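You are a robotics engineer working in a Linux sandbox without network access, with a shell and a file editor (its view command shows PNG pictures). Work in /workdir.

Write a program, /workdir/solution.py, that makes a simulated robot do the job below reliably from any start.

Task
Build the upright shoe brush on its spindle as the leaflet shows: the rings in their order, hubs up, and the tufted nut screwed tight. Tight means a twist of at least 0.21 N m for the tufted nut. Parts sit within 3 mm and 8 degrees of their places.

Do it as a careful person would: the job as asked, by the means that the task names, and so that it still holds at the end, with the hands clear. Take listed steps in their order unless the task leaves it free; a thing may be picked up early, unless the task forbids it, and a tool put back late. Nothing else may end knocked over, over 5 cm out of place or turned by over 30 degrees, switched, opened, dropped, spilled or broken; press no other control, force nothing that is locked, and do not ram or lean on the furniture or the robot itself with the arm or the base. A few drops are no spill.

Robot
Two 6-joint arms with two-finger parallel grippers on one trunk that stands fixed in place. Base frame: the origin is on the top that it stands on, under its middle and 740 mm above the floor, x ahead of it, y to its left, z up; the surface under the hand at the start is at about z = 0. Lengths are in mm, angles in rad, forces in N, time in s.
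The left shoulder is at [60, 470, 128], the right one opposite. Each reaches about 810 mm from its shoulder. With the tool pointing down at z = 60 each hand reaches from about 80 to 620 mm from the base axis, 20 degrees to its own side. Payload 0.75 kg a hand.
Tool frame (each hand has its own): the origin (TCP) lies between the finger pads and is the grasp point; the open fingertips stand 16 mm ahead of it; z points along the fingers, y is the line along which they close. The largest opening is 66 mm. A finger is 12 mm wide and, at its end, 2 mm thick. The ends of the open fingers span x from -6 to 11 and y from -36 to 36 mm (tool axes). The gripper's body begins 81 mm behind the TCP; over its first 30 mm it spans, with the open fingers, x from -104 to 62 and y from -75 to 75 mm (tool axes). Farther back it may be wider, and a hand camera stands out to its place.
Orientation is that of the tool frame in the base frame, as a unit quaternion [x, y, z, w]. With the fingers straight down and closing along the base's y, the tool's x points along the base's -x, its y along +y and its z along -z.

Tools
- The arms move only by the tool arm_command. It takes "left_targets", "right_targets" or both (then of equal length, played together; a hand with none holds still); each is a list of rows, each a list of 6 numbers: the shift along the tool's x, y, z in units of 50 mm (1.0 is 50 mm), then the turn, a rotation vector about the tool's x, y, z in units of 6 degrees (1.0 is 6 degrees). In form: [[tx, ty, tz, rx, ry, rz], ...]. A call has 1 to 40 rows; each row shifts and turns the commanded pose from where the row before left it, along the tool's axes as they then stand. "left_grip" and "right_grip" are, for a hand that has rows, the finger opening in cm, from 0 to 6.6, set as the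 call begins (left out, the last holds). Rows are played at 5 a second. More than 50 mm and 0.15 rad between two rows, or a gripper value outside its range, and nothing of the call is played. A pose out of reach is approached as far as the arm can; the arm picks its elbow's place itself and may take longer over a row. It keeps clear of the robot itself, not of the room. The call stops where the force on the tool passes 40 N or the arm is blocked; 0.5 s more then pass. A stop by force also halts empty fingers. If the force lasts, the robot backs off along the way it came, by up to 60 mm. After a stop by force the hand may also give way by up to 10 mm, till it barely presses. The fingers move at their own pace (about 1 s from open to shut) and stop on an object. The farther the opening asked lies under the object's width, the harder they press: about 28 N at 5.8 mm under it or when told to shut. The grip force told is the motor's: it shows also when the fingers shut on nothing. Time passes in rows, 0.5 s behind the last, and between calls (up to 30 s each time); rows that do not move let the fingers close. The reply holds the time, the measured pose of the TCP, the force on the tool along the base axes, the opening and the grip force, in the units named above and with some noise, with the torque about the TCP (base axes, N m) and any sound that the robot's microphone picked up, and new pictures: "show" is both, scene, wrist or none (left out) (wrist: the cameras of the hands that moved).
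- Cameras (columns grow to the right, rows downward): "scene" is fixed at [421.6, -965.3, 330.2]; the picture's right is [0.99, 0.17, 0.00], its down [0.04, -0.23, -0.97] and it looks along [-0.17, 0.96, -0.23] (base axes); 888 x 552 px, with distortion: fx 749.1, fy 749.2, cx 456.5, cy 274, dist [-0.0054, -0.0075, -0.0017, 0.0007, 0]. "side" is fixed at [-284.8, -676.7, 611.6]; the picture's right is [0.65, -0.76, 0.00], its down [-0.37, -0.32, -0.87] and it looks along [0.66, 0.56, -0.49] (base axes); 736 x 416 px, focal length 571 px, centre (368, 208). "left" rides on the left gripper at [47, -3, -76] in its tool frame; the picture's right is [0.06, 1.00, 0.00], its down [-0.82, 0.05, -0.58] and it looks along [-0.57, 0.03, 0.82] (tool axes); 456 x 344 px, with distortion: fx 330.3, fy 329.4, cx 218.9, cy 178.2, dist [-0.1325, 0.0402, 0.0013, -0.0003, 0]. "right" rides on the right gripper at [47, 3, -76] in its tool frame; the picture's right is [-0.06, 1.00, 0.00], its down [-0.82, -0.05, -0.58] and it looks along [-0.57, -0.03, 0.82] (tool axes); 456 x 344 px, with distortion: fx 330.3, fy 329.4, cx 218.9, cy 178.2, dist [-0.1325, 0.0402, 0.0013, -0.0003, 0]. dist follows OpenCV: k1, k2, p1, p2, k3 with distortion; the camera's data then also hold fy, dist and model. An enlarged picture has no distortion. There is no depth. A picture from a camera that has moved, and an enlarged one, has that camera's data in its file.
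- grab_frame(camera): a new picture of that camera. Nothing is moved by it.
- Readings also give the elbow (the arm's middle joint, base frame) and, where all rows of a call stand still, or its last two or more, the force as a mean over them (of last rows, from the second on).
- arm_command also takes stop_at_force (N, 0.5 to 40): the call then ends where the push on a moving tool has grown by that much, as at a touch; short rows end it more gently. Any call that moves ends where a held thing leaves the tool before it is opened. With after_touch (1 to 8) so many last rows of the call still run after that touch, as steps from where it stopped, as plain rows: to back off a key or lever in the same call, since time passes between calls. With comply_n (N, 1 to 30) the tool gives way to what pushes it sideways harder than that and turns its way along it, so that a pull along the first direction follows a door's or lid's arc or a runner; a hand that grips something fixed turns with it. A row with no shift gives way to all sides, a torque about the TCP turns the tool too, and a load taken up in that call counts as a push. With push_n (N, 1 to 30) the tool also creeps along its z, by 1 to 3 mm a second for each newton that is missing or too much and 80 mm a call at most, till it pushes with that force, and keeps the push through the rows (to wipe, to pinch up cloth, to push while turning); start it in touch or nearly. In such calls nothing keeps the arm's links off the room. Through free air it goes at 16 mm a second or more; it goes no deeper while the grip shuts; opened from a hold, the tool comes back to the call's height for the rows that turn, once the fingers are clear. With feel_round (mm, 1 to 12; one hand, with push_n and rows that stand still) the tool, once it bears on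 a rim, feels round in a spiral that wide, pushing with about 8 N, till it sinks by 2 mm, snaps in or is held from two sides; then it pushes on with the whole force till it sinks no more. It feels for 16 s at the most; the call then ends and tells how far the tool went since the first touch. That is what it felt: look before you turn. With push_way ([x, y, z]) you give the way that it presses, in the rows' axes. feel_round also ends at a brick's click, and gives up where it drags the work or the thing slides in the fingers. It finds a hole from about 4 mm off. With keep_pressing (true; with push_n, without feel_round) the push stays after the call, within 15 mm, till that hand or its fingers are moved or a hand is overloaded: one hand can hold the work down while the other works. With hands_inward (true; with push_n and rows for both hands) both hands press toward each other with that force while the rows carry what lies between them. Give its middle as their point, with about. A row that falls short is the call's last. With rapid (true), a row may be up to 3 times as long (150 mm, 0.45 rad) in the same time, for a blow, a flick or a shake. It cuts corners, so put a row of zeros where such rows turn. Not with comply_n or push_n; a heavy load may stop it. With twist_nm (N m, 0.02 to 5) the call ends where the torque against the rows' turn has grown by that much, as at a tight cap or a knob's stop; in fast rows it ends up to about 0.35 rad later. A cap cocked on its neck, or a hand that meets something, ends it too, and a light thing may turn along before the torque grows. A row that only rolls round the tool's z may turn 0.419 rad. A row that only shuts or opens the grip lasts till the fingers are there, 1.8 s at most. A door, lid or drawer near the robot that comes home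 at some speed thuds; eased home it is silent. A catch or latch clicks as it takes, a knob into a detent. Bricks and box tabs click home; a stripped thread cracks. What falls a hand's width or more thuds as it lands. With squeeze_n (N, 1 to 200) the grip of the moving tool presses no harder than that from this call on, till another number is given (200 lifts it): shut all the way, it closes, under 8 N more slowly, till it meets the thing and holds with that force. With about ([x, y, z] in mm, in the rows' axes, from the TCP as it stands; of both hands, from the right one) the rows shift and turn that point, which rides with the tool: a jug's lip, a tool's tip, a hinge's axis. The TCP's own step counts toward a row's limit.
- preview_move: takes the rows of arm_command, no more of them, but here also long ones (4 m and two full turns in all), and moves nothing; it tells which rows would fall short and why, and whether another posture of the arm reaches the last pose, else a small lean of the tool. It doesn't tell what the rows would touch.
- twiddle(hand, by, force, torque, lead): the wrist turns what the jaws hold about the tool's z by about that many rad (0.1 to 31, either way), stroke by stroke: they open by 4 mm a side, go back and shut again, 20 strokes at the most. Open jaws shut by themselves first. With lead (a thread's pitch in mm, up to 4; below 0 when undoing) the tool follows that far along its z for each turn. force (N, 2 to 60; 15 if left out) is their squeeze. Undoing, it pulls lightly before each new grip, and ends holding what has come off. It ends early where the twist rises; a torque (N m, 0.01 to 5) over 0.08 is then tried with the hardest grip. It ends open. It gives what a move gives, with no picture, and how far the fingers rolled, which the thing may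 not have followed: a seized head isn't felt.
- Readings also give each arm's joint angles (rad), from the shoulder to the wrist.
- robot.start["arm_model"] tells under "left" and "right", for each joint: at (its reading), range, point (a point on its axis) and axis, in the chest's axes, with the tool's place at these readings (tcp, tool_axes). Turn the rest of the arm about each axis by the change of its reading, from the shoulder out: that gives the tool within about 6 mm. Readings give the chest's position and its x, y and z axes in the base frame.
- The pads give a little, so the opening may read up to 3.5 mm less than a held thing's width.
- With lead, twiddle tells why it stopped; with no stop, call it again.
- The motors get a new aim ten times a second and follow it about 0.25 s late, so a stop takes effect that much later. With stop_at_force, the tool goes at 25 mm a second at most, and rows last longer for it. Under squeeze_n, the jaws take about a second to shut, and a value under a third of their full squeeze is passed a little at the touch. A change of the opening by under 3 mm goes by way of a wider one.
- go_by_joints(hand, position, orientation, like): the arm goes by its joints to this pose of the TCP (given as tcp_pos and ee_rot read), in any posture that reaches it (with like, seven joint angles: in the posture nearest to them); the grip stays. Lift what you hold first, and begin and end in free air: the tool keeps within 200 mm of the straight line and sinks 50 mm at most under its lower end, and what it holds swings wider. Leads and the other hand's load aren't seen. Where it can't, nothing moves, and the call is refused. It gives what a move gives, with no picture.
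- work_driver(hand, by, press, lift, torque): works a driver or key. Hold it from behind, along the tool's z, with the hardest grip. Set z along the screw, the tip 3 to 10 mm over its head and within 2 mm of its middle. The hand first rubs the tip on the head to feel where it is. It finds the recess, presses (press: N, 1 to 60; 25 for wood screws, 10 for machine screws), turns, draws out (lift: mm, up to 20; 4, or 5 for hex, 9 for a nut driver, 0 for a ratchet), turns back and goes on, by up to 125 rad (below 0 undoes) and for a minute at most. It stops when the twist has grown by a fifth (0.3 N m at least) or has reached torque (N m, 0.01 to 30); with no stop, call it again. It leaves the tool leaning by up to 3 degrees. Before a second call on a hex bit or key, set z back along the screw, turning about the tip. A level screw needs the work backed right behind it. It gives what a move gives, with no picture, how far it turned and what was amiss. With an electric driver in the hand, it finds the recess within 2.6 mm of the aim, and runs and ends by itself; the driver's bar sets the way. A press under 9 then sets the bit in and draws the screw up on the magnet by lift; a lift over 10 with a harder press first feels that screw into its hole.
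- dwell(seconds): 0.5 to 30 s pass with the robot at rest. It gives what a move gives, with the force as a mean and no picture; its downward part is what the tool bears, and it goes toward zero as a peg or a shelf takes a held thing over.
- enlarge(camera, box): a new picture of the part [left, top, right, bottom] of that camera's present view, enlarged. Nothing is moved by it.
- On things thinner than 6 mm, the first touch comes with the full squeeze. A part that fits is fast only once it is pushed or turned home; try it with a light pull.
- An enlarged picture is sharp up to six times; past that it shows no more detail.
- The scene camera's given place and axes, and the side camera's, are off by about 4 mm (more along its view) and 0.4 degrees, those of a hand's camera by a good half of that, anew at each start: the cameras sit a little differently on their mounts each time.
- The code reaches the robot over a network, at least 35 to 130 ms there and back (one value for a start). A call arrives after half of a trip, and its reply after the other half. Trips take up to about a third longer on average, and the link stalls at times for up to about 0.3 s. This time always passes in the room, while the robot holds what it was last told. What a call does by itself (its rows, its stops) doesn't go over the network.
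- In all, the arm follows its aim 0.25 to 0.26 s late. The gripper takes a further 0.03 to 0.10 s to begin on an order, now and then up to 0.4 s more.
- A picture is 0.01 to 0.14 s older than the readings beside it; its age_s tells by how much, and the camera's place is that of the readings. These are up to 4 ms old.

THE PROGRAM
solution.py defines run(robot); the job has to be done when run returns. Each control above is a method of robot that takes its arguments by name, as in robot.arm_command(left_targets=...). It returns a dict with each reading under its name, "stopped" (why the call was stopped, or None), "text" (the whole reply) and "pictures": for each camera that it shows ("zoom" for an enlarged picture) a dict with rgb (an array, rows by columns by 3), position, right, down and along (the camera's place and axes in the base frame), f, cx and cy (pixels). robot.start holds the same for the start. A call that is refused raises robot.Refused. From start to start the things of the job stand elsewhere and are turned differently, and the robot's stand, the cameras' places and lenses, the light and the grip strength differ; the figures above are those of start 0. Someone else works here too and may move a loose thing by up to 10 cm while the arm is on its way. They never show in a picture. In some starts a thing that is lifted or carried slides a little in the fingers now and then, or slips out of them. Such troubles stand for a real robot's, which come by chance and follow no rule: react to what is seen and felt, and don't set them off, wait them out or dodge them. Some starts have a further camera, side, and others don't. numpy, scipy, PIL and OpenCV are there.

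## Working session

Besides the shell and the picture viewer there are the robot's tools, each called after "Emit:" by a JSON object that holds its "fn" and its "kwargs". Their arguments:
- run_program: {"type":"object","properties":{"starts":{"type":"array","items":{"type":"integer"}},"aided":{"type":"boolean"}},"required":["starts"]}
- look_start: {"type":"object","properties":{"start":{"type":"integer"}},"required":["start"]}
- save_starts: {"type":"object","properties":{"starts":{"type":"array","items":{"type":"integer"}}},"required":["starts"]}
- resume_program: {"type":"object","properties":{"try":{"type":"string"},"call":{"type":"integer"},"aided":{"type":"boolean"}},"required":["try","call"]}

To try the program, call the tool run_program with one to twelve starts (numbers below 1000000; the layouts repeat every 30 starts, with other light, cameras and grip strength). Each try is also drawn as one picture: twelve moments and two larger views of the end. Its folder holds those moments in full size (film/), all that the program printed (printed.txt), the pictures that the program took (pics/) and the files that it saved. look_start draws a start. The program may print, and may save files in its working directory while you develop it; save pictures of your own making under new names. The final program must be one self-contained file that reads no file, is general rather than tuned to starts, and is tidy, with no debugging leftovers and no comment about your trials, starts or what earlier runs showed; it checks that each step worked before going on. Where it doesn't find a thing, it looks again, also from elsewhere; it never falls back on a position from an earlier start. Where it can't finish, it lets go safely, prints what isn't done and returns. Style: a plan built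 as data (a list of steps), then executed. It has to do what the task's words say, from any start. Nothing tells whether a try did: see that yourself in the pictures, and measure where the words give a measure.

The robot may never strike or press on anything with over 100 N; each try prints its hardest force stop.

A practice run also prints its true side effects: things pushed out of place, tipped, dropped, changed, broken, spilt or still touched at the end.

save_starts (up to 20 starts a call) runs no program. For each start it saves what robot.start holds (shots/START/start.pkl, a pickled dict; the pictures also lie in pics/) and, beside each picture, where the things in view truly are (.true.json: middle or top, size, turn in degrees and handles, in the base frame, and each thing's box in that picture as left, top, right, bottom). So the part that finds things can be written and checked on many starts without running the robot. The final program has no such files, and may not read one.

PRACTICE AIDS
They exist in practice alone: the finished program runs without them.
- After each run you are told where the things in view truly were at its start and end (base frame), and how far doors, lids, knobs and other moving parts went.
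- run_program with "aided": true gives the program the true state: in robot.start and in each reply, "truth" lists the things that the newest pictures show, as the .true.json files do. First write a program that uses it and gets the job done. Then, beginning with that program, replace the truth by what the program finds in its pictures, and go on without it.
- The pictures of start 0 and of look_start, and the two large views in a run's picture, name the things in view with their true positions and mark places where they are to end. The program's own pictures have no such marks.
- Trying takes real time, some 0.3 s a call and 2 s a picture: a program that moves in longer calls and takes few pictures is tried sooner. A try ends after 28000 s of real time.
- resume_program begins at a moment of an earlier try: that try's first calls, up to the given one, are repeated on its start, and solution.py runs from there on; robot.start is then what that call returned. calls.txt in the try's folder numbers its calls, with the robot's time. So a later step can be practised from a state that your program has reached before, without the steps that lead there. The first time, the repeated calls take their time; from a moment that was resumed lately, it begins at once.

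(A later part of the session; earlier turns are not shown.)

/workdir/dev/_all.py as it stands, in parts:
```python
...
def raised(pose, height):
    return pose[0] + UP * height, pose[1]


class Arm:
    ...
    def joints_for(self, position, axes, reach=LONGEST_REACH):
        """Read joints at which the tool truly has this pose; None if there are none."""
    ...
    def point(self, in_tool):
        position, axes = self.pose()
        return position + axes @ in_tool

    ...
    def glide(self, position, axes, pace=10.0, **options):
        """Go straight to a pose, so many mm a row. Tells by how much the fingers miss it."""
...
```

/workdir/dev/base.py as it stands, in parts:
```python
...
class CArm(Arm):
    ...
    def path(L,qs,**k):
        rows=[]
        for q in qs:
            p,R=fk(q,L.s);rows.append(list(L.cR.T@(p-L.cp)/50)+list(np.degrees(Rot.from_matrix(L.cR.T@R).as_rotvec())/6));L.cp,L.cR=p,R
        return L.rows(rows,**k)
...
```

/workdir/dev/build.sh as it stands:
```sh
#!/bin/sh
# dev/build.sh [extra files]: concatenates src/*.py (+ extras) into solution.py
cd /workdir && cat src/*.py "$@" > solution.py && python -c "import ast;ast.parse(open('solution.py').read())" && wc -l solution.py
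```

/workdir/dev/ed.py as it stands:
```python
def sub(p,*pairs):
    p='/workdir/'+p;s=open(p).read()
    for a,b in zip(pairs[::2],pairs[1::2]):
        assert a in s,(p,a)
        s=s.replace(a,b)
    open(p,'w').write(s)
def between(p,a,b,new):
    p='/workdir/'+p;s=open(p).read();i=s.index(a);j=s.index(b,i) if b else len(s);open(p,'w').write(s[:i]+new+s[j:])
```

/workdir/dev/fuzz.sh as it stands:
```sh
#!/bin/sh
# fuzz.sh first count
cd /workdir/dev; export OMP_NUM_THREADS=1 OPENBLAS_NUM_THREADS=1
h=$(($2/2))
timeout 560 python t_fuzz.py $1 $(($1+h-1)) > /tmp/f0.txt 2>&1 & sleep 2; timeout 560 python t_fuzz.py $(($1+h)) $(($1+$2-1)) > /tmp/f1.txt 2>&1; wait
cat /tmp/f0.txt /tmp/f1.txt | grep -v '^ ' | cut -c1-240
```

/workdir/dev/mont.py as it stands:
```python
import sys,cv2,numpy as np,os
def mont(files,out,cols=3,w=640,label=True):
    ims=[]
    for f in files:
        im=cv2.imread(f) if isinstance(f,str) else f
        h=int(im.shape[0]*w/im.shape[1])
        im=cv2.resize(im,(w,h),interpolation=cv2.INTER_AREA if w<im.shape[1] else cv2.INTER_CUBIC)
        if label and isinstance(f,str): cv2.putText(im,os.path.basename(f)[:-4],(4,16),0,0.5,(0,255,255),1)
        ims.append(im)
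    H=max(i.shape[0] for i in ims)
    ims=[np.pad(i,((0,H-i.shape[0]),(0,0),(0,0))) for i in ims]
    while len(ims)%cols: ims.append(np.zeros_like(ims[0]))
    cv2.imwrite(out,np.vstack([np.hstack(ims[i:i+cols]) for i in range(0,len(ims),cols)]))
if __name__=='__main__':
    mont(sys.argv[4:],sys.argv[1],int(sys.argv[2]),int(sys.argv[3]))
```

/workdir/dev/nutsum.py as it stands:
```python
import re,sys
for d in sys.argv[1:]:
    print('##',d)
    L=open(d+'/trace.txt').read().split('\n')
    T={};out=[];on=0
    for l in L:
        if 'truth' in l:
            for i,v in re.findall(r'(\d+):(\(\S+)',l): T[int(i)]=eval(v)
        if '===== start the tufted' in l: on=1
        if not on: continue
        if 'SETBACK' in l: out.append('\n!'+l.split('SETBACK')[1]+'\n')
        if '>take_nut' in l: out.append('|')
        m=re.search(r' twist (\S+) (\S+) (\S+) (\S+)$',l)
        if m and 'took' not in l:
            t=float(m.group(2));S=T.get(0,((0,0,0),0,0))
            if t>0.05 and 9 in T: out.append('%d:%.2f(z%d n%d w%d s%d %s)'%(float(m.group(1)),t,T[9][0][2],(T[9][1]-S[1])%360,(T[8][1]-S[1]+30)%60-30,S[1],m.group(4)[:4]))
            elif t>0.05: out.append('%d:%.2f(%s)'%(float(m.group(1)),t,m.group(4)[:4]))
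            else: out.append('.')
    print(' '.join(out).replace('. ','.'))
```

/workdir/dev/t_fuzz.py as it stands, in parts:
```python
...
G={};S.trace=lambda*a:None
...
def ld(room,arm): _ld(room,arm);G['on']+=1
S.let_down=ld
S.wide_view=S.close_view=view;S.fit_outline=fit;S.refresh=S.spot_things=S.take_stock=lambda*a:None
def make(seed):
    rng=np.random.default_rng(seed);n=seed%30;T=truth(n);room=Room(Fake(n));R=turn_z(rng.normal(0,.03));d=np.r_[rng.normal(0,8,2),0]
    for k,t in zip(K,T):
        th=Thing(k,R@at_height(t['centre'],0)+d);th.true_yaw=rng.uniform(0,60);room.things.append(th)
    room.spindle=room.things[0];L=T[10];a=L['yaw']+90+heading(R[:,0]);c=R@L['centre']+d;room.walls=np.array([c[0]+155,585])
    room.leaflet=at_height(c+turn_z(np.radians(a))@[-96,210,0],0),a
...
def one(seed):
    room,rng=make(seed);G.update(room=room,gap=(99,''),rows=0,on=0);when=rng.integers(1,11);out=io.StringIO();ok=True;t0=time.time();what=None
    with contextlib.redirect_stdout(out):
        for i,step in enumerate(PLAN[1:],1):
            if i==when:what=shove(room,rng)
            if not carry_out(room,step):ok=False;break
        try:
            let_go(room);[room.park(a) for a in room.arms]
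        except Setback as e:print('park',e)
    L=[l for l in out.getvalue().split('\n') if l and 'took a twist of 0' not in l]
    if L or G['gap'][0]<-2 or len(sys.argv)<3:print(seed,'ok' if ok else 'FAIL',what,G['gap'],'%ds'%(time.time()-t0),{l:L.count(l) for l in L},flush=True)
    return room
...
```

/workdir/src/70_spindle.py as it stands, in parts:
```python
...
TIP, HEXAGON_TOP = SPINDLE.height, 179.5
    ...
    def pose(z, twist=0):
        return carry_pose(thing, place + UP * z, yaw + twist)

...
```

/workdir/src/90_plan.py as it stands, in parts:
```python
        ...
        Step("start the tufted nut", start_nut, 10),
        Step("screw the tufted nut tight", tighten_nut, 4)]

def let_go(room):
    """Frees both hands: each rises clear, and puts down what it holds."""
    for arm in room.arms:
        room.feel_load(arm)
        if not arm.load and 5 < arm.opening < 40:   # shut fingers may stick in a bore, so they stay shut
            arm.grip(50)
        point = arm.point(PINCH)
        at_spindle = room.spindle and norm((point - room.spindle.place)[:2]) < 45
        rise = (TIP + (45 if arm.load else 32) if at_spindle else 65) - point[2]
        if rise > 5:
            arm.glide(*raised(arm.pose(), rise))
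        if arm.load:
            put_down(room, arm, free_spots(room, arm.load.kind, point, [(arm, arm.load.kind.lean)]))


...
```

```bash
cd /workdir && grep "find_tip" runs/032_start*/trace.txt | cut -c1-110; python dev/mont.py view/a.png 3 456 runs/032_start4/f009* runs/032_start4/f010* runs/032_start4/f014*
```

```text
runs/032_start21/trace.txt:  73.7 #49 fit find_tip f006 sup 0.79 d [0.07 0.42 0.  ] turn [-0.    0.   -0.05] a
runs/032_start21/trace.txt:  93.0 #66 fit find_tip f007 sup 0.89 d [-2.7 -1.   0. ] turn [-0.    0.   -0.03] a
runs/032_start21/trace.txt: 112.3 #83 fit find_tip f008 sup 0.85 d [-2.1  0.2  0. ] turn [-0.    0.   -0.05] a
runs/032_start21/trace.txt: 127.1 #94 fit find_tip f009 sup 0.76 d [-0.28  0.18  0.  ] turn [-0.    0.   -0.03
runs/032_start21/trace.txt: 146.2 #109 fit find_tip f010 sup 0.80 d [-1.5  0.2  0. ] turn [-0.    0.   -0.05] 
runs/032_start21/trace.txt: 159.1 #118 fit find_tip f011 sup 0.84 d [-0.01  0.12  0.  ] turn [-0.    0.   -0.0
runs/032_start27/trace.txt: 126.8 #84 fit find_tip f011 sup 0.62 d [-0.25 -0.63  0.  ] turn [-0.    0.   -0.02
runs/032_start27/trace.txt: 140.8 #95 fit find_tip f012 sup 0.66 d [ 0.12 -0.18  0.  ] turn [-0.    0.   -0.06
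runs/032_start27/trace.txt: 154.7 #106 fit find_tip f013 sup 0.77 d [0.05 0.13 0.  ] turn [-0.    0.   -0.04] 
runs/032_start27/trace.txt: 168.6 #117 fit find_tip f014 sup 0.74 d [-0.73 -0.38  0.  ] turn [-0.    0.   -0.0
runs/032_start27/trace.txt: 182.5 #128 fit find_tip f015 sup 0.79 d [0.02 0.23 0.  ] turn [-0.    0.   -0.06] 
runs/032_start27/trace.txt: 194.9 #137 fit find_tip f016 sup 0.74 d [-0.1   0.08  0.  ] turn [-0.    0.   -0.0
runs/032_start29/trace.txt:  71.8 #51 fit find_tip f006 sup 0.60 d [-0.21  0.24  0.  ] turn [ 0.    0.   -0.02
runs/032_start29/trace.txt:  91.0 #66 fit find_tip f007 sup 0.74 d [-3.5  1.3  0. ] turn [ 0.    0.   -0.01] a
runs/032_start29/trace.txt: 105.8 #77 fit find_tip f008 sup 0.71 d [-0.36  0.37  0.  ] turn [-0.    0.   -0.02
runs/032_start29/trace.txt: 125.3 #92 fit find_tip f009 sup 0.63 d [-1.2  0.7  0. ] turn [-0.    0.   -0.01] a
runs/032_start29/trace.txt: 142.5 #105 fit find_tip f010 sup 0.69 d [ 0.06 -0.82  0.  ] turn [ 0.   -0.   -0.0
runs/032_start29/trace.txt: 162.5 #122 fit find_tip f011 sup 0.74 d [0.02 0.05 0.  ] turn [ 0.    0.   -0.03] 
runs/032_start4/trace.txt:  79.7 #51 fit find_tip f006 sup 0.43 d [0.29 0.68 0.  ] turn [ 0.    0.   -0.02] at
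runs/032_start4/trace.txt:  97.2 #64 fit find_tip f007 sup 0.50 d [-3.8  1.1  0. ] turn [ 0.    0.   -0.03] at
runs/032_start4/trace.txt: 114.3 #77 fit find_tip f008 sup 0.51 d [-1.3 -0.5  0. ] turn [ 0.    0.   -0.02] at
runs/032_start4/trace.txt: 131.4 #90 fit find_tip f009 sup 0.56 d [-1.9  0.6  0. ] turn [ 0.    0.   -0.02] at
runs/032_start4/trace.txt: 146.7 #101 fit find_tip f010 sup 0.27 d [-2.6 -0.3  0. ] turn [ 0.    0.   -0.02] a
runs/032_start4/trace.txt: 173.1 #121 fit find_tip f014 sup 0.43 d [-2.2 -0.2  0. ] turn [-0.    0.   -0.01] a
runs/032_start4/trace.txt: 190.3 #134 fit find_tip f015 sup 0.43 d [-2.1  0.6  0. ] turn [ 0.    0.   -0.02] a
runs/032_start4/trace.txt: 204.6 #145 fit find_tip f016 sup 0.57 d [-0.58 -0.48  0.  ] turn [ 0.    0.   -0.01
runs/032_start4/trace.txt: 220.1 #156 fit find_tip f017 sup 0.38 d [-2.  -0.1  0. ] turn [-0.    0.   -0.01] a
runs/032_start4/trace.txt: 232.8 #165 fit find_tip f018 sup 0.51 d [-0.18  0.05  0.  ] turn [ 0.    0.   -0.02
runs/032_start4/trace.txt: 246.2 #174 fit find_tip f019 sup 0.47 d [0.04 0.02 0.  ] turn [-0.    0.   -0.01] a
runs/032_start8/trace.txt: 146.1 #89 fit find_tip f011 sup 0.74 d [-0.18  0.28  0.  ] turn [ 0.    0.   -0.05]
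runs/032_start8/trace.txt: 163.1 #102 fit find_tip f012 sup 0.71 d [-0.12  0.2   0.  ] turn [-0.    0.   -0.04
runs/032_start8/trace.txt: 178.3 #113 fit find_tip f013 sup 0.69 d [0.2  0.02 0.  ] turn [ 0.    0.   -0.05] a
runs/032_start8/trace.txt: 193.7 #124 fit find_tip f014 sup 0.67 d [-0.04 -0.13  0.  ] turn [-0.    0.   -0.03
runs/032_start8/trace.txt: 208.9 #135 fit find_tip f015 sup 0.69 d [-0.13  0.22  0.  ] turn [ 0.    0.   -0.04
runs/032_start8/trace.txt: 224.3 #146 fit find_tip f016 sup 0.69 d [-0.03 -0.1   0.  ] turn [ 0.    0.   -0.04
```

View /workdir/view/a.png

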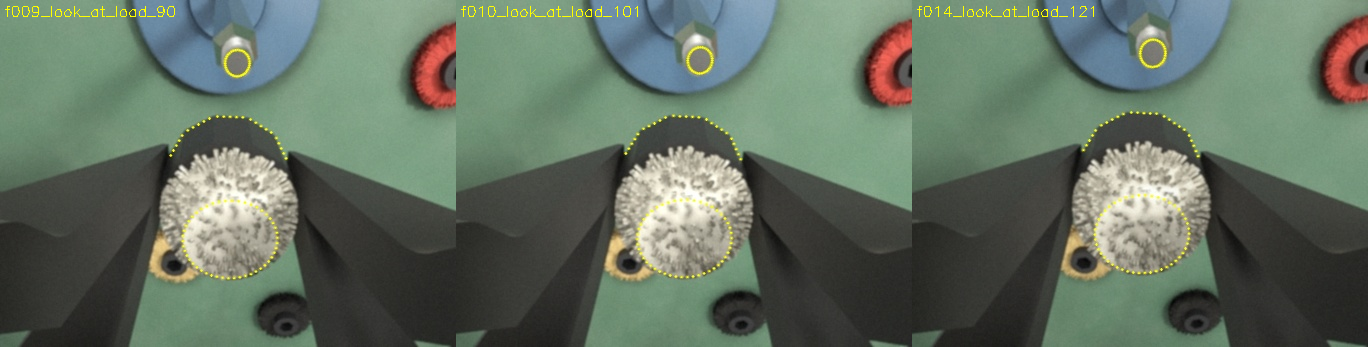

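```bash
cd /workdir
python - <<'E'
import sys; sys.path.insert(0,'dev')
from ed import *
sub('src/90_plan.py','''        rise = (TIP + (45 if arm.load else 32) if at_spindle else 65) - point[2]
        if rise > 5:
            arm.glide(*raised(arm.pose(), rise))
''','''        height = TIP + (45 if arm.load else 32) if at_spindle else 65
        for position, axes in (raised(arm.pose(), rise) for rise in np.arange(height - point[2], 5, -3)):
            if arm.joints_for(position + arm.bias, axes) is not None:
                arm.glide(position, axes)
                break
''','tighten_nut, 4)','tighten_nut, 6)')
sub('dev/t_fuzz.py','S.let_down=ld\n','''S.let_down=ld
_on=S.offer_nut
def on(room,arm):
    G['offers']+=1;S.PULL=5 if G['offers']<=G['misses'] else -.5
    return _on(room,arm)
S.offer_nut=on
''','rows=0,on=0)','rows=0,on=0,offers=0,misses=seed%5)',"and 'took a twist of 0' not in l","and 'took a twist of 0' not in l and 'not take the thread' not in l")
E
dev/build.sh dev/trace.py; cat dev/off.py | head -30
```

```text
1850 solution.py
# offline helpers: loads src as one module namespace
import glob,pickle,json,os,sys
_src=''.join(open(f).read() for f in sorted(glob.glob('/workdir/src/*.py')))
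open('/workdir/dev/_all.py','w').write(_src)
sys.path.insert(0,'/workdir/dev')
from _all import *
import _all as S
from mont import mont
np.set_printoptions(precision=2,suppress=True,linewidth=200)
class Fake:
    class Refused(Exception):pass
    def __init__(s,n=0): s.start=pickle.load(open(f'/workdir/shots/{n if n<40 else n%30}/start.pkl','rb'))
def truth(n): return json.load(open(f'/workdir/shots/{n%30}/pics/000_scene.true.json'))['things']
def pic(f):
    p=json.load(open(f[:-4]+'.json'));p={k:(np.array(v) if isinstance(v,list) else v) for k,v in p.items()}
    p['rgb']=cv2.imread(f)[:,:,::-1].copy();return p
def load(run):
    "room + views of a run folder"
    rb=Fake(0);rb.start=pickle.load(open(f'{run}/start.pkl','rb'))
    rb.start['pictures']={s:pic(f'{run}/pics/000_{s}.png') for s in('left','right')}
    room=Room(rb);room.robot=rb
    return room
def wides(run,room):
    out=[]
    for f in sorted(glob.glob(f'{run}/pics/*_left.png')+glob.glob(f'{run}/pics/*_right.png'),key=lambda f:int(os.path.basename(f).split('_')[0])):
        if '000_' in f:continue
        v=View(room.arms['right' in os.path.basename(f)],pic(f));v.file=f;out.append(v)
    return out
K=[SPINDLE,COLLAR,STIFF,FIBRE,STIFF,SOFT,FIBRE,SOFT,WASHER,NUT]
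from scipy.optimize import least_squares
```

```bash
cd /workdir && ls -d runs/026* runs/029* runs/030* runs/031* | tr '\n' ' '; df -h /workdir | tail -1; dev/fuzz.sh 1000 60
```

```text
runs/026_start10 runs/026_start14 runs/026_start15 runs/026_start16 runs/026_start17 runs/026_start18 runs/026_start19 runs/026_start9 runs/029_start19 runs/029_start29 runs/029_start30 runs/029_start31 runs/029_start32 runs/029_start36 runs/029_start37 runs/029_start39 runs/030_start1 runs/030_start11 runs/030_start13 runs/030_start21 runs/030_start25 runs/030_start3 runs/030_start5 runs/030_start8 runs/031_start12 runs/031_start15 runs/031_start16 runs/031_start22 runs/031_start27 runs/031_start4 /dev/vda        252G  3.9G   78G   5% /
1040 ok spindle->283,205@0 (-12.3, 'pick:16', 'fixture', 'ball20', [130, 396, 17]) 2s {}
```

Emit:
{"fn": "run_program", "kwargs": {"starts": [110,113,114,116,118,100,104,107,108,119,97,93], "aided": true}}

```text
start 110: the program ran to its end; ended at 554 s after 435 calls; force stops 0; side effects: none; picture: runs/033_start110/film.png
truly, at the start (base frame, mm): brush spindle middle [380.0, 183.0, 100.0], turned 96.0 degrees; drive collar middle [147.0, 15.0, 7.0], turned 129.0 degrees; stiff brush ring middle [50.0, -150.0, 12.0], turned -87.0 degrees; fibre brush ring middle [107.0, 236.0, 12.0], turned -40.0 degrees; stiff brush ring middle [342.0, 412.0, 12.0], turned 166.0 degrees; soft brush ring middle [217.0, 96.0, 12.0], turned -9.0 degrees; fibre brush ring middle [157.0, -167.0, 12.0], turned -58.0 degrees; soft brush ring middle [152.0, 364.0, 12.0], turned -170.0 degrees; clamp washer middle [341.0, 62.0, 6.0], turned -127.0 degrees; tufted nut middle [117.0, -64.0, 16.0], turned -95.0 degrees; leaflet middle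 [440.0, -209.0, 133.0], turned -100.0 degrees
truly, at the end (base frame, mm): brush spindle middle [376.0, 183.0, 100.0], turned 91.0 degrees; drive collar middle [376.0, 183.0, 33.0], turned -149.0 degrees; stiff brush ring middle [376.0, 182.0, 51.0], turned -28.0 degrees; fibre brush ring middle [376.0, 183.0, 74.0], turned 93.0 degrees; stiff brush ring middle [376.0, 183.0, 97.0], turned -148.0 degrees; soft brush ring middle [376.0, 183.0, 120.0], turned 91.0 degrees; fibre brush ring middle [376.0, 183.0, 143.0], turned 31.0 degrees; soft brush ring middle [376.0, 183.0, 166.0], turned -89.0 degrees; clamp washer middle [376.0, 183.0, 183.0], turned -150.0 degrees; tufted nut middle [376.0, 183.0, 204.0], turned 175.0 degrees; leaflet middle [440.0, -209.0, 133.0], turned -100.0 degrees
put on the fibre ring: the fingers shut to 0.0 mm on the fibre ring
the tufted nut took a twist of 0.37 N m after 6.1 turns

start 113: the program ran to its end; ended at 531 s after 433 calls; force stops 0; side effects: none; picture: runs/033_start113/film.png
truly, at the start (base frame, mm): brush spindle middle [238.0, 19.0, 100.0], turned 67.0 degrees; drive collar middle [91.0, -148.0, 7.0], turned -27.0 degrees; stiff brush ring middle [212.0, -169.0, 12.0], turned -103.0 degrees; fibre brush ring middle [424.0, 133.0, 12.0], turned -98.0 degrees; stiff brush ring middle [386.0, 230.0, 12.0], turned 152.0 degrees; soft brush ring middle [307.0, -343.0, 12.0], turned 16.0 degrees; fibre brush ring middle [68.0, -237.0, 12.0], turned 32.0 degrees; soft brush ring middle [187.0, 317.0, 12.0], turned -47.0 degrees; clamp washer middle [208.0, 134.0, 6.0], turned -123.0 degrees; tufted nut middle [115.0, -19.0, 16.0], turned 5.0 degrees; leaflet middle [475.0, -288.0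, 133.0], turned -95.0 degrees
truly, at the end (base frame, mm): brush spindle middle [236.0, 21.0, 100.0], turned 64.0 degrees; drive collar middle [236.0, 20.0, 33.0], turned 4.0 degrees; stiff brush ring middle [236.0, 21.0, 51.0], turned 124.0 degrees; fibre brush ring middle [236.0, 21.0, 74.0], turned -116.0 degrees; stiff brush ring middle [236.0, 21.0, 97.0], turned 124.0 degrees; soft brush ring middle [236.0, 21.0, 166.0], turned 119.0 degrees; fibre brush ring middle [236.0, 20.0, 143.0], turned -116.0 degrees; soft brush ring middle [236.0, 21.0, 120.0], turned 4.0 degrees; clamp washer middle [236.0, 20.0, 183.0], turned -117.0 degrees; tufted nut middle [236.0, 21.0, 204.0], turned 112.0 degrees; leaflet middle [475.0, -288.0, 133.0], turned -95.0 degrees
put on the stiff ring: the stiff ring is not where it was seen
the tufted nut took a twist of 0.37 N m after 6.1 turns

start 114: the program ran to its end; ended at 661 s after 514 calls; force stops 0; side effects: none; picture: runs/033_start114/film.png
truly, at the start (base frame, mm): brush spindle middle [436.0, 41.0, 100.0], turned 54.0 degrees; drive collar middle [253.0, -151.0, 7.0], turned -63.0 degrees; stiff brush ring middle [304.0, -256.0, 12.0], turned 161.0 degrees; fibre brush ring middle [314.0, 256.0, 12.0], turned -106.0 degrees; stiff brush ring middle [277.0, 160.0, 12.0], turned -148.0 degrees; soft brush ring middle [259.0, 7.0, 12.0], turned -59.0 degrees; fibre brush ring middle [128.0, -187.0, 12.0], turned -69.0 degrees; soft brush ring middle [138.0, 8.0, 12.0], turned 168.0 degrees; clamp washer middle [192.0, -112.0, 6.0], turned -90.0 degrees; tufted nut middle [340.0, -159.0, 16.0], turned 97.0 degrees; leaflet middle [530.0, -296.0, 133.0], turned -97.0 degrees
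truly, at the end (base frame, mm): brush spindle middle [382.0, 91.0, 100.0], turned 43.0 degrees; drive collar middle [382.0, 91.0, 33.0], turned -18.0 degrees; stiff brush ring middle [382.0, 91.0, 97.0], turned -138.0 degrees; fibre brush ring middle [382.0, 91.0, 74.0], turned -17.0 degrees; stiff brush ring middle [382.0, 91.0, 51.0], turned -77.0 degrees; soft brush ring middle [382.0, 91.0, 166.0], turned -79.0 degrees; fibre brush ring middle [381.0, 91.0, 143.0], turned -79.0 degrees; soft brush ring middle [381.0, 91.0, 120.0], turned -77.0 degrees; clamp washer middle [381.0, 91.0, 183.0], turned -78.0 degrees; tufted nut middle [382.0, 91.0, 204.0], turned 123.0 degrees; leaflet middle [530.0, -296.0, 133.0], turned -97.0 degrees
put on the drive collar: the drive collar caught on the spindle's tip
the tufted nut took a twist of 0.36 N m after 6.1 turns

start 116: the program ran to its end; ended at 596 s after 487 calls; force stops 0; side effects: none; picture: runs/033_start116/film.png
truly, at the start (base frame, mm): brush spindle middle [297.0, 85.0, 100.0], turned -87.0 degrees; drive collar middle [315.0, -194.0, 7.0], turned 87.0 degrees; stiff brush ring middle [257.0, -331.0, 12.0], turned -112.0 degrees; fibre brush ring middle [417.0, 167.0, 12.0], turned 136.0 degrees; stiff brush ring middle [258.0, 316.0, 12.0], turned -122.0 degrees; soft brush ring middle [328.0, -109.0, 12.0], turned 164.0 degrees; fibre brush ring middle [146.0, -46.0, 12.0], turned -24.0 degrees; soft brush ring middle [267.0, 408.0, 12.0], turned -59.0 degrees; clamp washer middle [472.0, 81.0, 6.0], turned -36.0 degrees; tufted nut middle [154.0, -183.0, 16.0], turned 141.0 degrees; leaflet middle [517.0, -211.0, 133.0], turned -93.0 degrees
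truly, at the end (base frame, mm): brush spindle middle [293.0, 37.0, 100.0], turned -104.0 degrees; drive collar middle [293.0, 37.0, 33.0], turned -46.0 degrees; stiff brush ring middle [293.0, 37.0, 97.0], turned 135.0 degrees; fibre brush ring middle [293.0, 37.0, 143.0], turned -165.0 degrees; stiff brush ring middle [293.0, 37.0, 51.0], turned -44.0 degrees; soft brush ring middle [293.0, 37.0, 166.0], turned -166.0 degrees; fibre brush ring middle [293.0, 37.0, 74.0], turned -165.0 degrees; soft brush ring middle [293.0, 37.0, 120.0], turned 136.0 degrees; clamp washer middle [293.0, 37.0, 183.0], turned -106.0 degrees; tufted nut middle [293.0, 37.0, 204.0], turned 106.0 degrees; leaflet middle [517.0, -211.0, 133.0], turned -93.0 degrees
make the spindle ready: the spindle's tip is not to be made out
make the spindle ready: the spindle is not where it was seen
the tufted nut took a twist of 0.39 N m after 6.1 turns

start 118: the program ran to its end; ended at 575 s after 473 calls; force stops 0; side effects: none; picture: runs/033_start118/film.png
truly, at the start (base frame, mm): brush spindle middle [397.0, 210.0, 100.0], turned -101.0 degrees; drive collar middle [214.0, -87.0, 7.0], turned -136.0 degrees; stiff brush ring middle [339.0, -251.0, 12.0], turned 39.0 degrees; fibre brush ring middle [342.0, 44.0, 12.0], turned -76.0 degrees; stiff brush ring middle [163.0, 117.0, 12.0], turned 14.0 degrees; soft brush ring middle [300.0, -141.0, 12.0], turned 116.0 degrees; fibre brush ring middle [148.0, -234.0, 12.0], turned -177.0 degrees; soft brush ring middle [257.0, 169.0, 12.0], turned 160.0 degrees; clamp washer middle [261.0, 331.0, 6.0], turned 119.0 degrees; tufted nut middle [68.0, -65.0, 16.0], turned 130.0 degrees; leaflet middle [548.0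, -198.0, 133.0], turned -100.0 degrees
truly, at the end (base frame, mm): brush spindle middle [386.0, 208.0, 100.0], turned -113.0 degrees; drive collar middle [386.0, 208.0, 33.0], turned -173.0 degrees; stiff brush ring middle [386.0, 208.0, 97.0], turned 67.0 degrees; fibre brush ring middle [386.0, 208.0, 74.0], turned -55.0 degrees; stiff brush ring middle [386.0, 208.0, 51.0], turned 127.0 degrees; soft brush ring middle [386.0, 208.0, 166.0], turned 126.0 degrees; fibre brush ring middle [386.0, 208.0, 143.0], turned -113.0 degrees; soft brush ring middle [386.0, 208.0, 120.0], turned -114.0 degrees; clamp washer middle [386.0, 208.0, 183.0], turned 126.0 degrees; tufted nut middle [386.0, 208.0, 204.0], turned 164.0 degrees; leaflet middle [548.0, -198.0, 133.0], turned -100.0 degrees
the tufted nut took a twist of 0.37 N m after 6.1 turns

start 100: the program ran to its end; ended at 609 s after 489 calls; force stops 0; side effects: none; picture: runs/033_start100/film.png
truly, at the start (base frame, mm): brush spindle middle [453.0, 98.0, 100.0], turned -92.0 degrees; drive collar middle [247.0, -67.0, 7.0], turned 168.0 degrees; stiff brush ring middle [375.0, -311.0, 12.0], turned -65.0 degrees; fibre brush ring middle [451.0, 260.0, 12.0], turned 117.0 degrees; stiff brush ring middle [369.0, 284.0, 12.0], turned 93.0 degrees; soft brush ring middle [258.0, 154.0, 12.0], turned 22.0 degrees; fibre brush ring middle [111.0, -189.0, 12.0], turned -156.0 degrees; soft brush ring middle [283.0, 56.0, 12.0], turned 143.0 degrees; clamp washer middle [471.0, -42.0, 6.0], turned 162.0 degrees; tufted nut middle [266.0, 268.0, 16.0], turned 146.0 degrees; leaflet middle [550.0, -328.0, 133.0], turned -88.0 degrees
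truly, at the end (base frame, mm): brush spindle middle [422.0, 128.0, 100.0], turned -94.0 degrees; drive collar middle [421.0, 128.0, 33.0], turned 146.0 degrees; stiff brush ring middle [421.0, 128.0, 97.0], turned -36.0 degrees; fibre brush ring middle [421.0, 129.0, 74.0], turned -33.0 degrees; stiff brush ring middle [421.0, 128.0, 51.0], turned -153.0 degrees; soft brush ring middle [421.0, 128.0, 120.0], turned -91.0 degrees; fibre brush ring middle [421.0, 128.0, 143.0], turned -94.0 degrees; soft brush ring middle [421.0, 128.0, 166.0], turned -96.0 degrees; clamp washer middle [422.0, 128.0, 183.0], turned 146.0 degrees; tufted nut middle [422.0, 128.0, 204.0], turned 63.0 degrees; leaflet middle [550.0, -328.0, 133.0], turned -88.0 degrees
the tufted nut took a twist of 0.35 N m after 6.1 turns

start 104: the program ran to its end; ended at 550 s after 440 calls; force stops 0; side effects: none; picture: runs/033_start104/film.png
truly, at the start (base frame, mm): brush spindle middle [334.0, -15.0, 100.0], turned -117.0 degrees; drive collar middle [157.0, -32.0, 7.0], turned 4.0 degrees; stiff brush ring middle [116.0, -155.0, 12.0], turned 45.0 degrees; fibre brush ring middle [460.0, 46.0, 12.0], turned 171.0 degrees; stiff brush ring middle [456.0, 315.0, 12.0], turned -169.0 degrees; soft brush ring middle [325.0, 148.0, 12.0], turned -64.0 degrees; fibre brush ring middle [324.0, -304.0, 12.0], turned -110.0 degrees; soft brush ring middle [168.0, 143.0, 12.0], turned -84.0 degrees; clamp washer middle [458.0, 190.0, 6.0], turned 147.0 degrees; tufted nut middle [312.0, -131.0, 16.0], turned 98.0 degrees; leaflet middle [539.0, -234.0, 133.0], turned -88.0 degrees
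truly, at the end (base frame, mm): brush spindle middle [318.0, -48.0, 100.0], turned -129.0 degrees; drive collar middle [318.0, -48.0, 33.0], turned 112.0 degrees; stiff brush ring middle [318.0, -47.0, 51.0], turned 172.0 degrees; fibre brush ring middle [318.0, -47.0, 143.0], turned 171.0 degrees; stiff brush ring middle [318.0, -48.0, 97.0], turned -68.0 degrees; soft brush ring middle [319.0, -48.0, 120.0], turned 51.0 degrees; fibre brush ring middle [319.0, -48.0, 74.0], turned 52.0 degrees; soft brush ring middle [318.0, -47.0, 166.0], turned 49.0 degrees; clamp washer middle [319.0, -47.0, 183.0], turned 171.0 degrees; tufted nut middle [318.0, -48.0, 204.0], turned -12.0 degrees; leaflet middle [539.0, -234.0, 133.0], turned -88.0 degrees
the tufted nut took a twist of 0.37 N m after 6.1 turns

start 107: the program ran to its end; ended at 543 s after 465 calls; force stops 0; side effects: none; picture: runs/033_start107/film.png
truly, at the start (base frame, mm): brush spindle middle [325.0, 34.0, 100.0], turned -79.0 degrees; drive collar middle [185.0, -25.0, 7.0], turned -70.0 degrees; stiff brush ring middle [318.0, -103.0, 12.0], turned -50.0 degrees; fibre brush ring middle [289.0, 167.0, 12.0], turned -137.0 degrees; stiff brush ring middle [267.0, 403.0, 12.0], turned -178.0 degrees; soft brush ring middle [158.0, -132.0, 12.0], turned 61.0 degrees; fibre brush ring middle [178.0, 116.0, 12.0], turned -154.0 degrees; soft brush ring middle [205.0, 319.0, 12.0], turned -10.0 degrees; clamp washer middle [240.0, -111.0, 6.0], turned 135.0 degrees; tufted nut middle [274.0, -255.0, 16.0], turned 127.0 degrees; leaflet middle [510.0, -274.0, 133.0], turned -101.0 degrees
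truly, at the end (base frame, mm): brush spindle middle [320.0, 35.0, 100.0], turned -84.0 degrees; drive collar middle [320.0, 35.0, 33.0], turned -24.0 degrees; stiff brush ring middle [320.0, 35.0, 97.0], turned -24.0 degrees; fibre brush ring middle [321.0, 35.0, 74.0], turned -25.0 degrees; stiff brush ring middle [320.0, 35.0, 51.0], turned -84.0 degrees; soft brush ring middle [320.0, 35.0, 166.0], turned 95.0 degrees; fibre brush ring middle [320.0, 35.0, 143.0], turned -25.0 degrees; soft brush ring middle [320.0, 35.0, 120.0], turned 95.0 degrees; clamp washer middle [320.0, 35.0, 183.0], turned -145.0 degrees; tufted nut middle [320.0, 35.0, 204.0], turned 82.0 degrees; leaflet middle [510.0, -274.0, 133.0], turned -101.0 degrees
the tufted nut took a twist of 0.37 N m after 6.4 turns

start 108: the program ran to its end; ended at 594 s after 486 calls; force stops 0; side effects: none; picture: runs/033_start108/film.png
truly, at the start (base frame, mm): brush spindle middle [320.0, -2.0, 100.0], turned 4.0 degrees; drive collar middle [300.0, -154.0, 7.0], turned 78.0 degrees; stiff brush ring middle [251.0, -351.0, 12.0], turned 77.0 degrees; fibre brush ring middle [467.0, 226.0, 12.0], turned -99.0 degrees; stiff brush ring middle [336.0, 275.0, 12.0], turned 155.0 degrees; soft brush ring middle [393.0, -230.0, 12.0], turned -116.0 degrees; fibre brush ring middle [129.0, -113.0, 12.0], turned 167.0 degrees; soft brush ring middle [289.0, 159.0, 12.0], turned 105.0 degrees; clamp washer middle [576.0, 171.0, 6.0], turned 73.0 degrees; tufted nut middle [363.0, 158.0, 16.0], turned 12.0 degrees; leaflet middle [563.0, -166.0, 133.0], turned -93.0 degrees
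truly, at the end (base frame, mm): brush spindle middle [309.0, -38.0, 100.0], turned -5.0 degrees; drive collar middle [308.0, -38.0, 33.0], turned 55.0 degrees; stiff brush ring middle [309.0, -38.0, 97.0], turned -126.0 degrees; fibre brush ring middle [309.0, -38.0, 74.0], turned -63.0 degrees; stiff brush ring middle [309.0, -38.0, 51.0], turned -65.0 degrees; soft brush ring middle [309.0, -38.0, 166.0], turned -5.0 degrees; fibre brush ring middle [309.0, -38.0, 143.0], turned -5.0 degrees; soft brush ring middle [309.0, -38.0, 120.0], turned -125.0 degrees; clamp washer middle [309.0, -38.0, 183.0], turned 55.0 degrees; tufted nut middle [309.0, -38.0, 204.0], turned -30.0 degrees; leaflet middle [563.0, -166.0, 133.0], turned -93.0 degrees
put on the clamp washer: the clamp washer has slid in the fingers
the tufted nut took a twist of 0.37 N m after 6.1 turns

start 119: the program ran to its end; ended at 648 s after 528 calls; force stops 0; side effects: none; picture: runs/033_start119/film.png
truly, at the start (base frame, mm): brush spindle middle [275.0, 5.0, 100.0], turned -90.0 degrees; drive collar middle [97.0, 8.0, 7.0], turned 145.0 degrees; stiff brush ring middle [274.0, -332.0, 12.0], turned 149.0 degrees; fibre brush ring middle [206.0, -117.0, 12.0], turned -174.0 degrees; stiff brush ring middle [318.0, 250.0, 12.0], turned 109.0 degrees; soft brush ring middle [408.0, 63.0, 12.0], turned 94.0 degrees; fibre brush ring middle [181.0, -203.0, 12.0], turned 80.0 degrees; soft brush ring middle [211.0, 143.0, 12.0], turned -106.0 degrees; clamp washer middle [289.0, 160.0, 6.0], turned 84.0 degrees; tufted nut middle [164.0, -52.0, 16.0], turned 77.0 degrees; leaflet middle [483.0, -238.0, 133.0], turned -99.0 degrees
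truly, at the end (base frame, mm): brush spindle middle [331.0, -79.0, 100.0], turned -98.0 degrees; drive collar middle [331.0, -79.0, 33.0], turned -39.0 degrees; stiff brush ring middle [331.0, -79.0, 97.0], turned -98.0 degrees; fibre brush ring middle [331.0, -78.0, 74.0], turned -101.0 degrees; stiff brush ring middle [332.0, -78.0, 51.0], turned 21.0 degrees; soft brush ring middle [331.0, -78.0, 166.0], turned 80.0 degrees; fibre brush ring middle [331.0, -78.0, 143.0], turned 142.0 degrees; soft brush ring middle [331.0, -78.0, 120.0], turned -158.0 degrees; clamp washer middle [331.0, -78.0, 183.0], turned 20.0 degrees; tufted nut middle [331.0, -79.0, 204.0], turned -40.0 degrees; leaflet middle [483.0, -238.0, 133.0], turned -99.0 degrees
make the spindle ready: the spindle's tip is not to be made out
make the spindle ready: the spindle is not where it was seen
put on the clamp washer: the clamp washer slipped out of the fingers
the tufted nut took a twist of 0.36 N m after 6.1 turns

start 97: the program ran to its end; ended at 645 s after 526 calls; force stops 0; side effects: none; picture: runs/033_start97/film.png
truly, at the start (base frame, mm): brush spindle middle [499.0, 84.0, 100.0], turned -42.0 degrees; drive collar middle [228.0, 22.0, 7.0], turned -63.0 degrees; stiff brush ring middle [318.0, -113.0, 12.0], turned -30.0 degrees; fibre brush ring middle [132.0, 246.0, 12.0], turned -51.0 degrees; stiff brush ring middle [517.0, 263.0, 12.0], turned 94.0 degrees; soft brush ring middle [410.0, -71.0, 12.0], turned -106.0 degrees; fibre brush ring middle [302.0, -323.0, 12.0], turned -112.0 degrees; soft brush ring middle [344.0, 78.0, 12.0], turned 109.0 degrees; clamp washer middle [373.0, 311.0, 6.0], turned 132.0 degrees; tufted nut middle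 [365.0, 223.0, 16.0], turned 80.0 degrees; leaflet middle [585.0, -279.0, 133.0], turned -98.0 degrees
truly, at the end (base frame, mm): brush spindle middle [436.0, 139.0, 100.0], turned -48.0 degrees; drive collar middle [435.0, 138.0, 33.0], turned -107.0 degrees; stiff brush ring middle [435.0, 138.0, 51.0], turned 14.0 degrees; fibre brush ring middle [436.0, 138.0, 74.0], turned -168.0 degrees; stiff brush ring middle [436.0, 138.0, 97.0], turned 72.0 degrees; soft brush ring middle [436.0, 139.0, 166.0], turned -113.0 degrees; fibre brush ring middle [436.0, 138.0, 143.0], turned -107.0 degrees; soft brush ring middle [436.0, 138.0, 120.0], turned 10.0 degrees; clamp washer middle [436.0, 139.0, 183.0], turned -109.0 degrees; tufted nut middle [436.0, 139.0, 204.0], turned 79.0 degrees; leaflet middle [585.0, -279.0, 133.0], turned -98.0 degrees
put on the drive collar: the drive collar slipped out of the fingers
put on the drive collar: the drive collar slipped out of the fingers
put on the stiff ring: the stiff ring slipped out of the fingers
the tufted nut took a twist of 0.36 N m after 6.1 turns

start 93: the program ran to its end; ended at 550 s after 442 calls; force stops 0; side effects: none; picture: runs/033_start93/film.png
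truly, at the start (base frame, mm): brush spindle middle [233.0, -27.0, 100.0], turned -85.0 degrees; drive collar middle [215.0, -207.0, 7.0], turned -3.0 degrees; stiff brush ring middle [140.0, -160.0, 12.0], turned -90.0 degrees; fibre brush ring middle [230.0, 152.0, 12.0], turned 178.0 degrees; stiff brush ring middle [329.0, 253.0, 12.0], turned -100.0 degrees; soft brush ring middle [24.0, -187.0, 12.0], turned 69.0 degrees; fibre brush ring middle [77.0, 74.0, 12.0], turned -99.0 degrees; soft brush ring middle [98.0, -70.0, 12.0], turned -88.0 degrees; clamp washer middle [380.0, 145.0, 6.0], turned 90.0 degrees; tufted nut middle [22.0, 212.0, 16.0], turned 102.0 degrees; leaflet middle [437.0, -258.0, 133.0], turned -98.0 degrees
truly, at the end (base frame, mm): brush spindle middle [236.0, -35.0, 100.0], turned -93.0 degrees; drive collar middle [236.0, -35.0, 33.0], turned 147.0 degrees; stiff brush ring middle [236.0, -35.0, 51.0], turned -155.0 degrees; fibre brush ring middle [236.0, -35.0, 74.0], turned -92.0 degrees; stiff brush ring middle [236.0, -35.0, 97.0], turned 87.0 degrees; soft brush ring middle [236.0, -35.0, 120.0], turned -35.0 degrees; fibre brush ring middle [236.0, -35.0, 143.0], turned -33.0 degrees; soft brush ring middle [236.0, -35.0, 166.0], turned -95.0 degrees; clamp washer middle [236.0, -35.0, 183.0], turned -94.0 degrees; tufted nut middle [236.0, -35.0, 204.0], turned -19.0 degrees; leaflet middle [437.0, -258.0, 133.0], turned -98.0 degrees
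the tufted nut took a twist of 0.35 N m after 6.1 turns
```

```bash
cd /workdir; mkdir -p keep; cp -r src keep/src033; python dev/nutsum.py runs/033_* | cut -c1-220; for r in runs/033_start*; do echo == $r; sed -n '/===== start the tufted/,$p' $r/trace.txt | grep -h " pull \|find_tip\|release_nut\|view_spindle\|view_from_above f" | awk '{ if ($3=="pull") printf "PULL %s %s %s; ", $4,$5,$6; else printf "%s %s; ", substr($4,1,6),$7}'; echo; done
```

```text
## runs/033_start100
| .| .| .| .| .| ................2148:0.09(z204 n185 w0 s-94 28.4) 2151:0.09(z204 n182 w0 s-94 28.4) 2154:0.12(z204 n179 w0 s-94 28.4) 2157:0.16(z204 n176 w0 s-94 28.4) 2160:0.14(z204 n173 w0 s-94 28.4) 2163:0.18(z204 n1
## runs/033_start104
| .| .| .| 1649:0.06(z206 n301 w1 s-123 28.3) | .| ..........2088:0.07(z205 n223 w0 s-124 28.3) ......2158:0.08(z204 n156 w0 s-128 28.3) 2161:0.08(z204 n153 w-1 s-128 28.3) 2164:0.12(z204 n151 w-1 s-128 28.3) 2167:0.11(z
## runs/033_start107
| .| .| .| .| .| ...........................2258:0.07(z204 n198 w0 s-84 28.5) 2268:0.12(z204 n188 w0 s-84 28.5) 2271:0.15(z204 n185 w-1 s-84 28.5) 2274:0.22(z204 n182 w-1 s-84 28.5) 2277:0.22(z204 n179 w-1 s-84 28.5) 228
## runs/033_start108
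| .| .| .| .| .| .....2037:0.06(z205 n129 w1 s-2 28.5) ...........2156:0.11(z204 n11 w1 s-4 28.5) 2159:0.13(z204 n8 w1 s-4 28.5) 2163:0.13(z204 n5 w1 s-4 28.5) 2165:0.14(z204 n2 w1 s-4 28.5) 2168:0.15(z204 n0 w0 s-5 28.5
## runs/033_start110
| .| .| .| .| .| ................2148:0.06(z205 n115 w-1 s94 28.3) 2159:0.10(z204 n108 w0 s91 28.3) 2161:0.15(z204 n105 w0 s91 28.3) 2164:0.16(z204 n102 w0 s91 28.3) 2167:0.19(z204 n99 w0 s91 28.3) 2170:0.20(z204 n96 w0 
## runs/033_start113
| .| .| .| .| .| .........2078:0.06(z205 n157 w-1 s66 28.3) ......2148:0.09(z204 n88 w-1 s66 28.3) 2151:0.07(z204 n84 w-2 s66 28.3) 2154:0.06(z204 n83 w-1 s64 28.3) 2164:0.14(z204 n74 w-1 s64 28.3) 2167:0.11(z204 n70 w-1
## runs/033_start114
| .| .| .| .| .| .............2119:0.06(z205 n159 w0 s44 28.2) ...2159:0.08(z204 n120 w0 s43 28.2) 2169:0.11(z204 n110 w0 s43 28.2) 2171:0.10(z204 n107 w0 s43 28.2) 2175:0.14(z204 n104 w0 s43 28.2) 2178:0.16(z204 n101 w0
## runs/033_start116
| .| .| .| .| .| ...........2098:0.07(z205 n306 w0 s-96 28.3) ....2148:0.09(z204 n260 w0 s-101 28.3) 2151:0.06(z204 n257 w0 s-101 28.3) .2164:0.14(z204 n244 w-1 s-101 28.3) 2167:0.08(z204 n242 w-1 s-101 28.3) 2170:0.14(z
## runs/033_start118
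| .| .| .| .| .| ....2029:0.07(z205 n83 w0 s-108 28.4) .............2168:0.11(z204 n308 w-1 s-113 28.4) 2171:0.13(z204 n305 w-1 s-113 28.4) 2174:0.09(z204 n302 w-1 s-113 28.4) 2177:0.20(z204 n299 w-1 s-113 28.4) 2180:0.1
## runs/033_start119
| .| .| 1318:0.06(z207 n211 w-1 s-93 28.4) | .| .| .......2057:0.07(z205 n194 w0 s-95 28.4) .....2117:0.06(z205 n134 w0 s-96 28.4) ....2166:0.08(z204 n87 w-1 s-98 28.4) 2170:0.13(z204 n83 w-1 s-98 28.4) 2173:0.15(z204 n8
## runs/033_start93
| .| .| .| .| .| ................2147:0.06(z204 n113 w0 s-93 28.3) 2157:0.08(z204 n103 w-1 s-93 28.3) 2160:0.09(z204 n100 w-1 s-93 28.3) 2163:0.14(z204 n97 w-1 s-93 28.3) 2166:0.14(z204 n94 w-1 s-93 28.3) 2169:0.21(z204 
## runs/033_start97
| .| .| .| .| .| .................2158:0.10(z204 n156 w-1 s-48 28.5) 2162:0.12(z204 n152 w-1 s-48 28.5) 2165:0.09(z204 n149 w-1 s-48 28.5) 2167:0.14(z204 n147 w-1 s-48 28.5) 2171:0.16(z204 n144 w-1 s-48 28.5) 2173:0.21(z
== runs/033_start100
find_t 0.46; PULL 0.15 -0.82 True; releas 0.56; releas 0.59; releas 0.53; releas 0.64; releas 0.68; releas 0.63; releas 0.58; 
== runs/033_start104
find_t 0.59; PULL 1.08 1.05 True; releas 0.44; releas 0.51; releas 0.48; releas 0.51; releas 0.55; releas 0.59; releas 0.65; 
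== runs/033_start107
find_t 0.44; PULL -0.01 -1.06 True; releas 0.51; releas 0.53; releas 0.53; releas 0.65; releas 0.58; releas 0.59; releas 0.63; 
== runs/033_start108
find_t 0.58; PULL 0.58 2.33 True; releas 0.62; releas 0.61; releas 0.64; releas 0.60; releas 0.60; releas 0.65; releas 0.66; 
== runs/033_start110
find_t 0.49; PULL 0.74 -1.21 True; releas 0.62; releas 0.65; releas 0.60; releas 0.62; releas 0.54; releas 0.57; releas 0.56; 
== runs/033_start113
find_t 0.48; PULL 0.17 -0.93 True; releas 0.54; releas 0.51; releas 0.59; releas 0.54; releas 0.52; releas 0.56; releas 0.54; 
== runs/033_start114
find_t 0.54; PULL 0.90 0.70 True; releas 0.52; releas 0.58; releas 0.55; releas 0.57; releas 0.62; releas 0.61; releas 0.51; 
== runs/033_start116
find_t 0.42; PULL 0.46 -1.15 True; releas 0.63; releas 0.61; releas 0.54; releas 0.54; releas 0.62; releas 0.68; releas 0.71; 
== runs/033_start118
find_t 0.55; PULL 0.78 -1.00 True; releas 0.55; releas 0.59; releas 0.57; releas 0.64; releas 0.60; releas 0.60; releas 0.70; 
== runs/033_start119
find_t 0.59; PULL 0.86 -0.91 True; releas 0.49; releas 0.49; releas 0.45; releas 0.54; releas 0.49; releas 0.44; releas 0.52; 
== runs/033_start93
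find_t 0.57; PULL 0.21 -1.48 True; releas 0.61; releas 0.60; releas 0.59; releas 0.61; releas 0.53; releas 0.54; releas 0.56; 
== runs/033_start97
find_t 0.51; PULL 0.88 -1.51 True; releas 0.71; releas 0.74; releas 0.69; releas 0.76; releas 0.71; releas 0.66; releas 0.65; 
```

```bash
cd /workdir && sed -n '/===== put on the drive/,/===== put on the stiff/p' runs/033_start114/trace.txt | grep -n "" | sed -n '1,200p' | cut -c1-170 | awk '/let_down/{f=1} f{print; n++} n>45{exit}'
```

```text
14:  98.0 #64 >let_down  right
15: 104.4 #65       truth 1:((390,89,237),-6,0)
16: 105.4 #66       truth 1:((390,89,238),-6,0)
17: 106.5 #67       truth 1:((389,83,221),-6,1)
18: 107.3 #68       truth 1:((385,85,222),-6,1)
19: 107.3 #68   step [384.1  88.  221.3] miss [ 0.4  0.9 -5. ] F [ 5.5 15.2  2.1] w 36.00
20: 108.2 #69       truth 1:((388,81,226),-6,1)
21: 109.1 #70       truth 1:((385,83,226),-6,1)
22: 109.1 #70   step [383.9  86.6 225. ] miss [ 0.2 -0.4 -1.3] F [ 2.5  4.3 -3.2] w 36.00
23: 109.1 #71   fit look_at_load f008 sup 0.86 d [-0.07 -0.01 -0.12] turn [-0.    0.   -0.55] at [382.3  85.9 217.8]
24: 109.1 #71   fit find_tip f008 sup 0.50 d [-4.6 -3.1 -0. ] turn [-0.    0.    0.01] at [384.   87.6  -0. ]
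25: 110.2 #72       truth 1:((390,83,212),-6,1)
26: 111.1 #73       truth 1:((387,84,216),-5,0)
27: 111.1 #73   step [385.9  87.4 215.3] miss [ 0.66 -0.33  0.88] F [ 7.1 18.5  2.5] w 36.00
28: 111.9 #74       truth 1:((388,82,216),-6,1)
29: 112.8 #75       truth 1:((386,84,218),-5,0)
30: 112.8 #75   step [384.9  87.  217.1] miss [-0.3 -0.8  2.7] F [4.5 9.3 1.8] w 36.00
31: 113.6 #76       truth 1:((389,82,216),-6,1)
32: 114.5 #77       truth 1:((386,85,214),-6,0)
33: 114.5 #77   step [385.1  88.5 212.7] miss [-0.1  0.8 -1.8] F [ 9.1 23.2  4.4] w 36.00
34: 115.3 #78       truth 1:((389,82,216),-6,1)
35: 116.2 #79       truth 1:((387,84,215),-6,0)
36: 116.2 #79   step [385.7  87.4 214. ] miss [ 0.51 -0.31 -0.43] F [ 9.3 23.2  4.9] w 36.00
37: 117.1 #80       truth 1:((387,85,206),-6,1)
38: 117.1 #80   step [385.6  88.  204.8] miss [0.3 0.3 8.4] F [ 7.4 18.3  7. ] w 36.00
39: 118.0 #81   step [385.5  87.9 204.7] miss [ 0.3  0.2 14.3] F [ 7.1 16.7  8. ] w 36.00
40: 118.0 #81   !SETBACK the drive collar caught on the spindle's tip
41: 118.0 #81 >let_go 
42: 119.8 #82       truth 1:((386,85,248),-5,1)
43: 119.8 #82   glide [385.2  88.4 247. ] miss [-0.3  0.5  3. ] F [ 0.2 -1.  -0.6] w 36.00
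44: 119.8 #82   >put_down  right ([140. 120.   0.] [160. 120.   0.] [340. -60.   0.] [180. 100.   0.] [200. 100.   0.] [300. -80.   0.])
45: 124.7 #83         truth 1:((142,120,52),45,0)
46: 125.7 #84         truth 1:((142,120,53),45,0)
47: 125.7 #85     fit look_at_load f009 sup 0.90 d [ 0.01  0.   -0.01] turn [-0.   -0.    0.66] at [140.1 119.8  43.5]
48: 127.8 #86         truth 1:((142,120,14),45,1)
49: 127.8 #86     glide [140.1 121.1  11.9] miss [-0.57  0.01  0.5 ] F [0.8 1.4 4.1] w 36.00
50: 128.8 #87         truth 1:((141,120,8),45,0)
51: 128.8 #87     glide [139.7 120.9   5.6] miss [-0.93 -0.11 -0.34] F [0.8 0.4 4.3] w 36.00
52: 130.0 #88         truth 1:((141,120,7),45,0)
53: 130.0 #88     grip 55.00 w 55.00 N 0.10 tw 0.04 [139.6 120.8   5.2]
54: 131.6 #89     glide [138.5 121.9  49.9] miss [-2.2  0.9 -2.5] F [ 0.2  0.6 -5.6] w 55.00
55: 131.6 #89 >view_from_aside  left
56: 137.9 #92   fit view_spindle f010 sup 0.69 d [ 2.5  1.3 -0. ] turn [0.  0.  0.6] at [391.1  92.1  -0. ]
57: 137.9 #92   fit view_spindle f010 sup 0.99 d [-1.8 -1.3  0. ] turn [-0.   -0.   -0.07] at [389.3  90.7  -0. ]
58: 137.9 #92 fit is_seated f010 sup 0.35 d [-1.5  2.4 -8. ] turn [-0.    0.   -0.01] at [387.8  93.1  18. ]
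59: 137.9 #92 seat drive collar 0.35 -18.20
```

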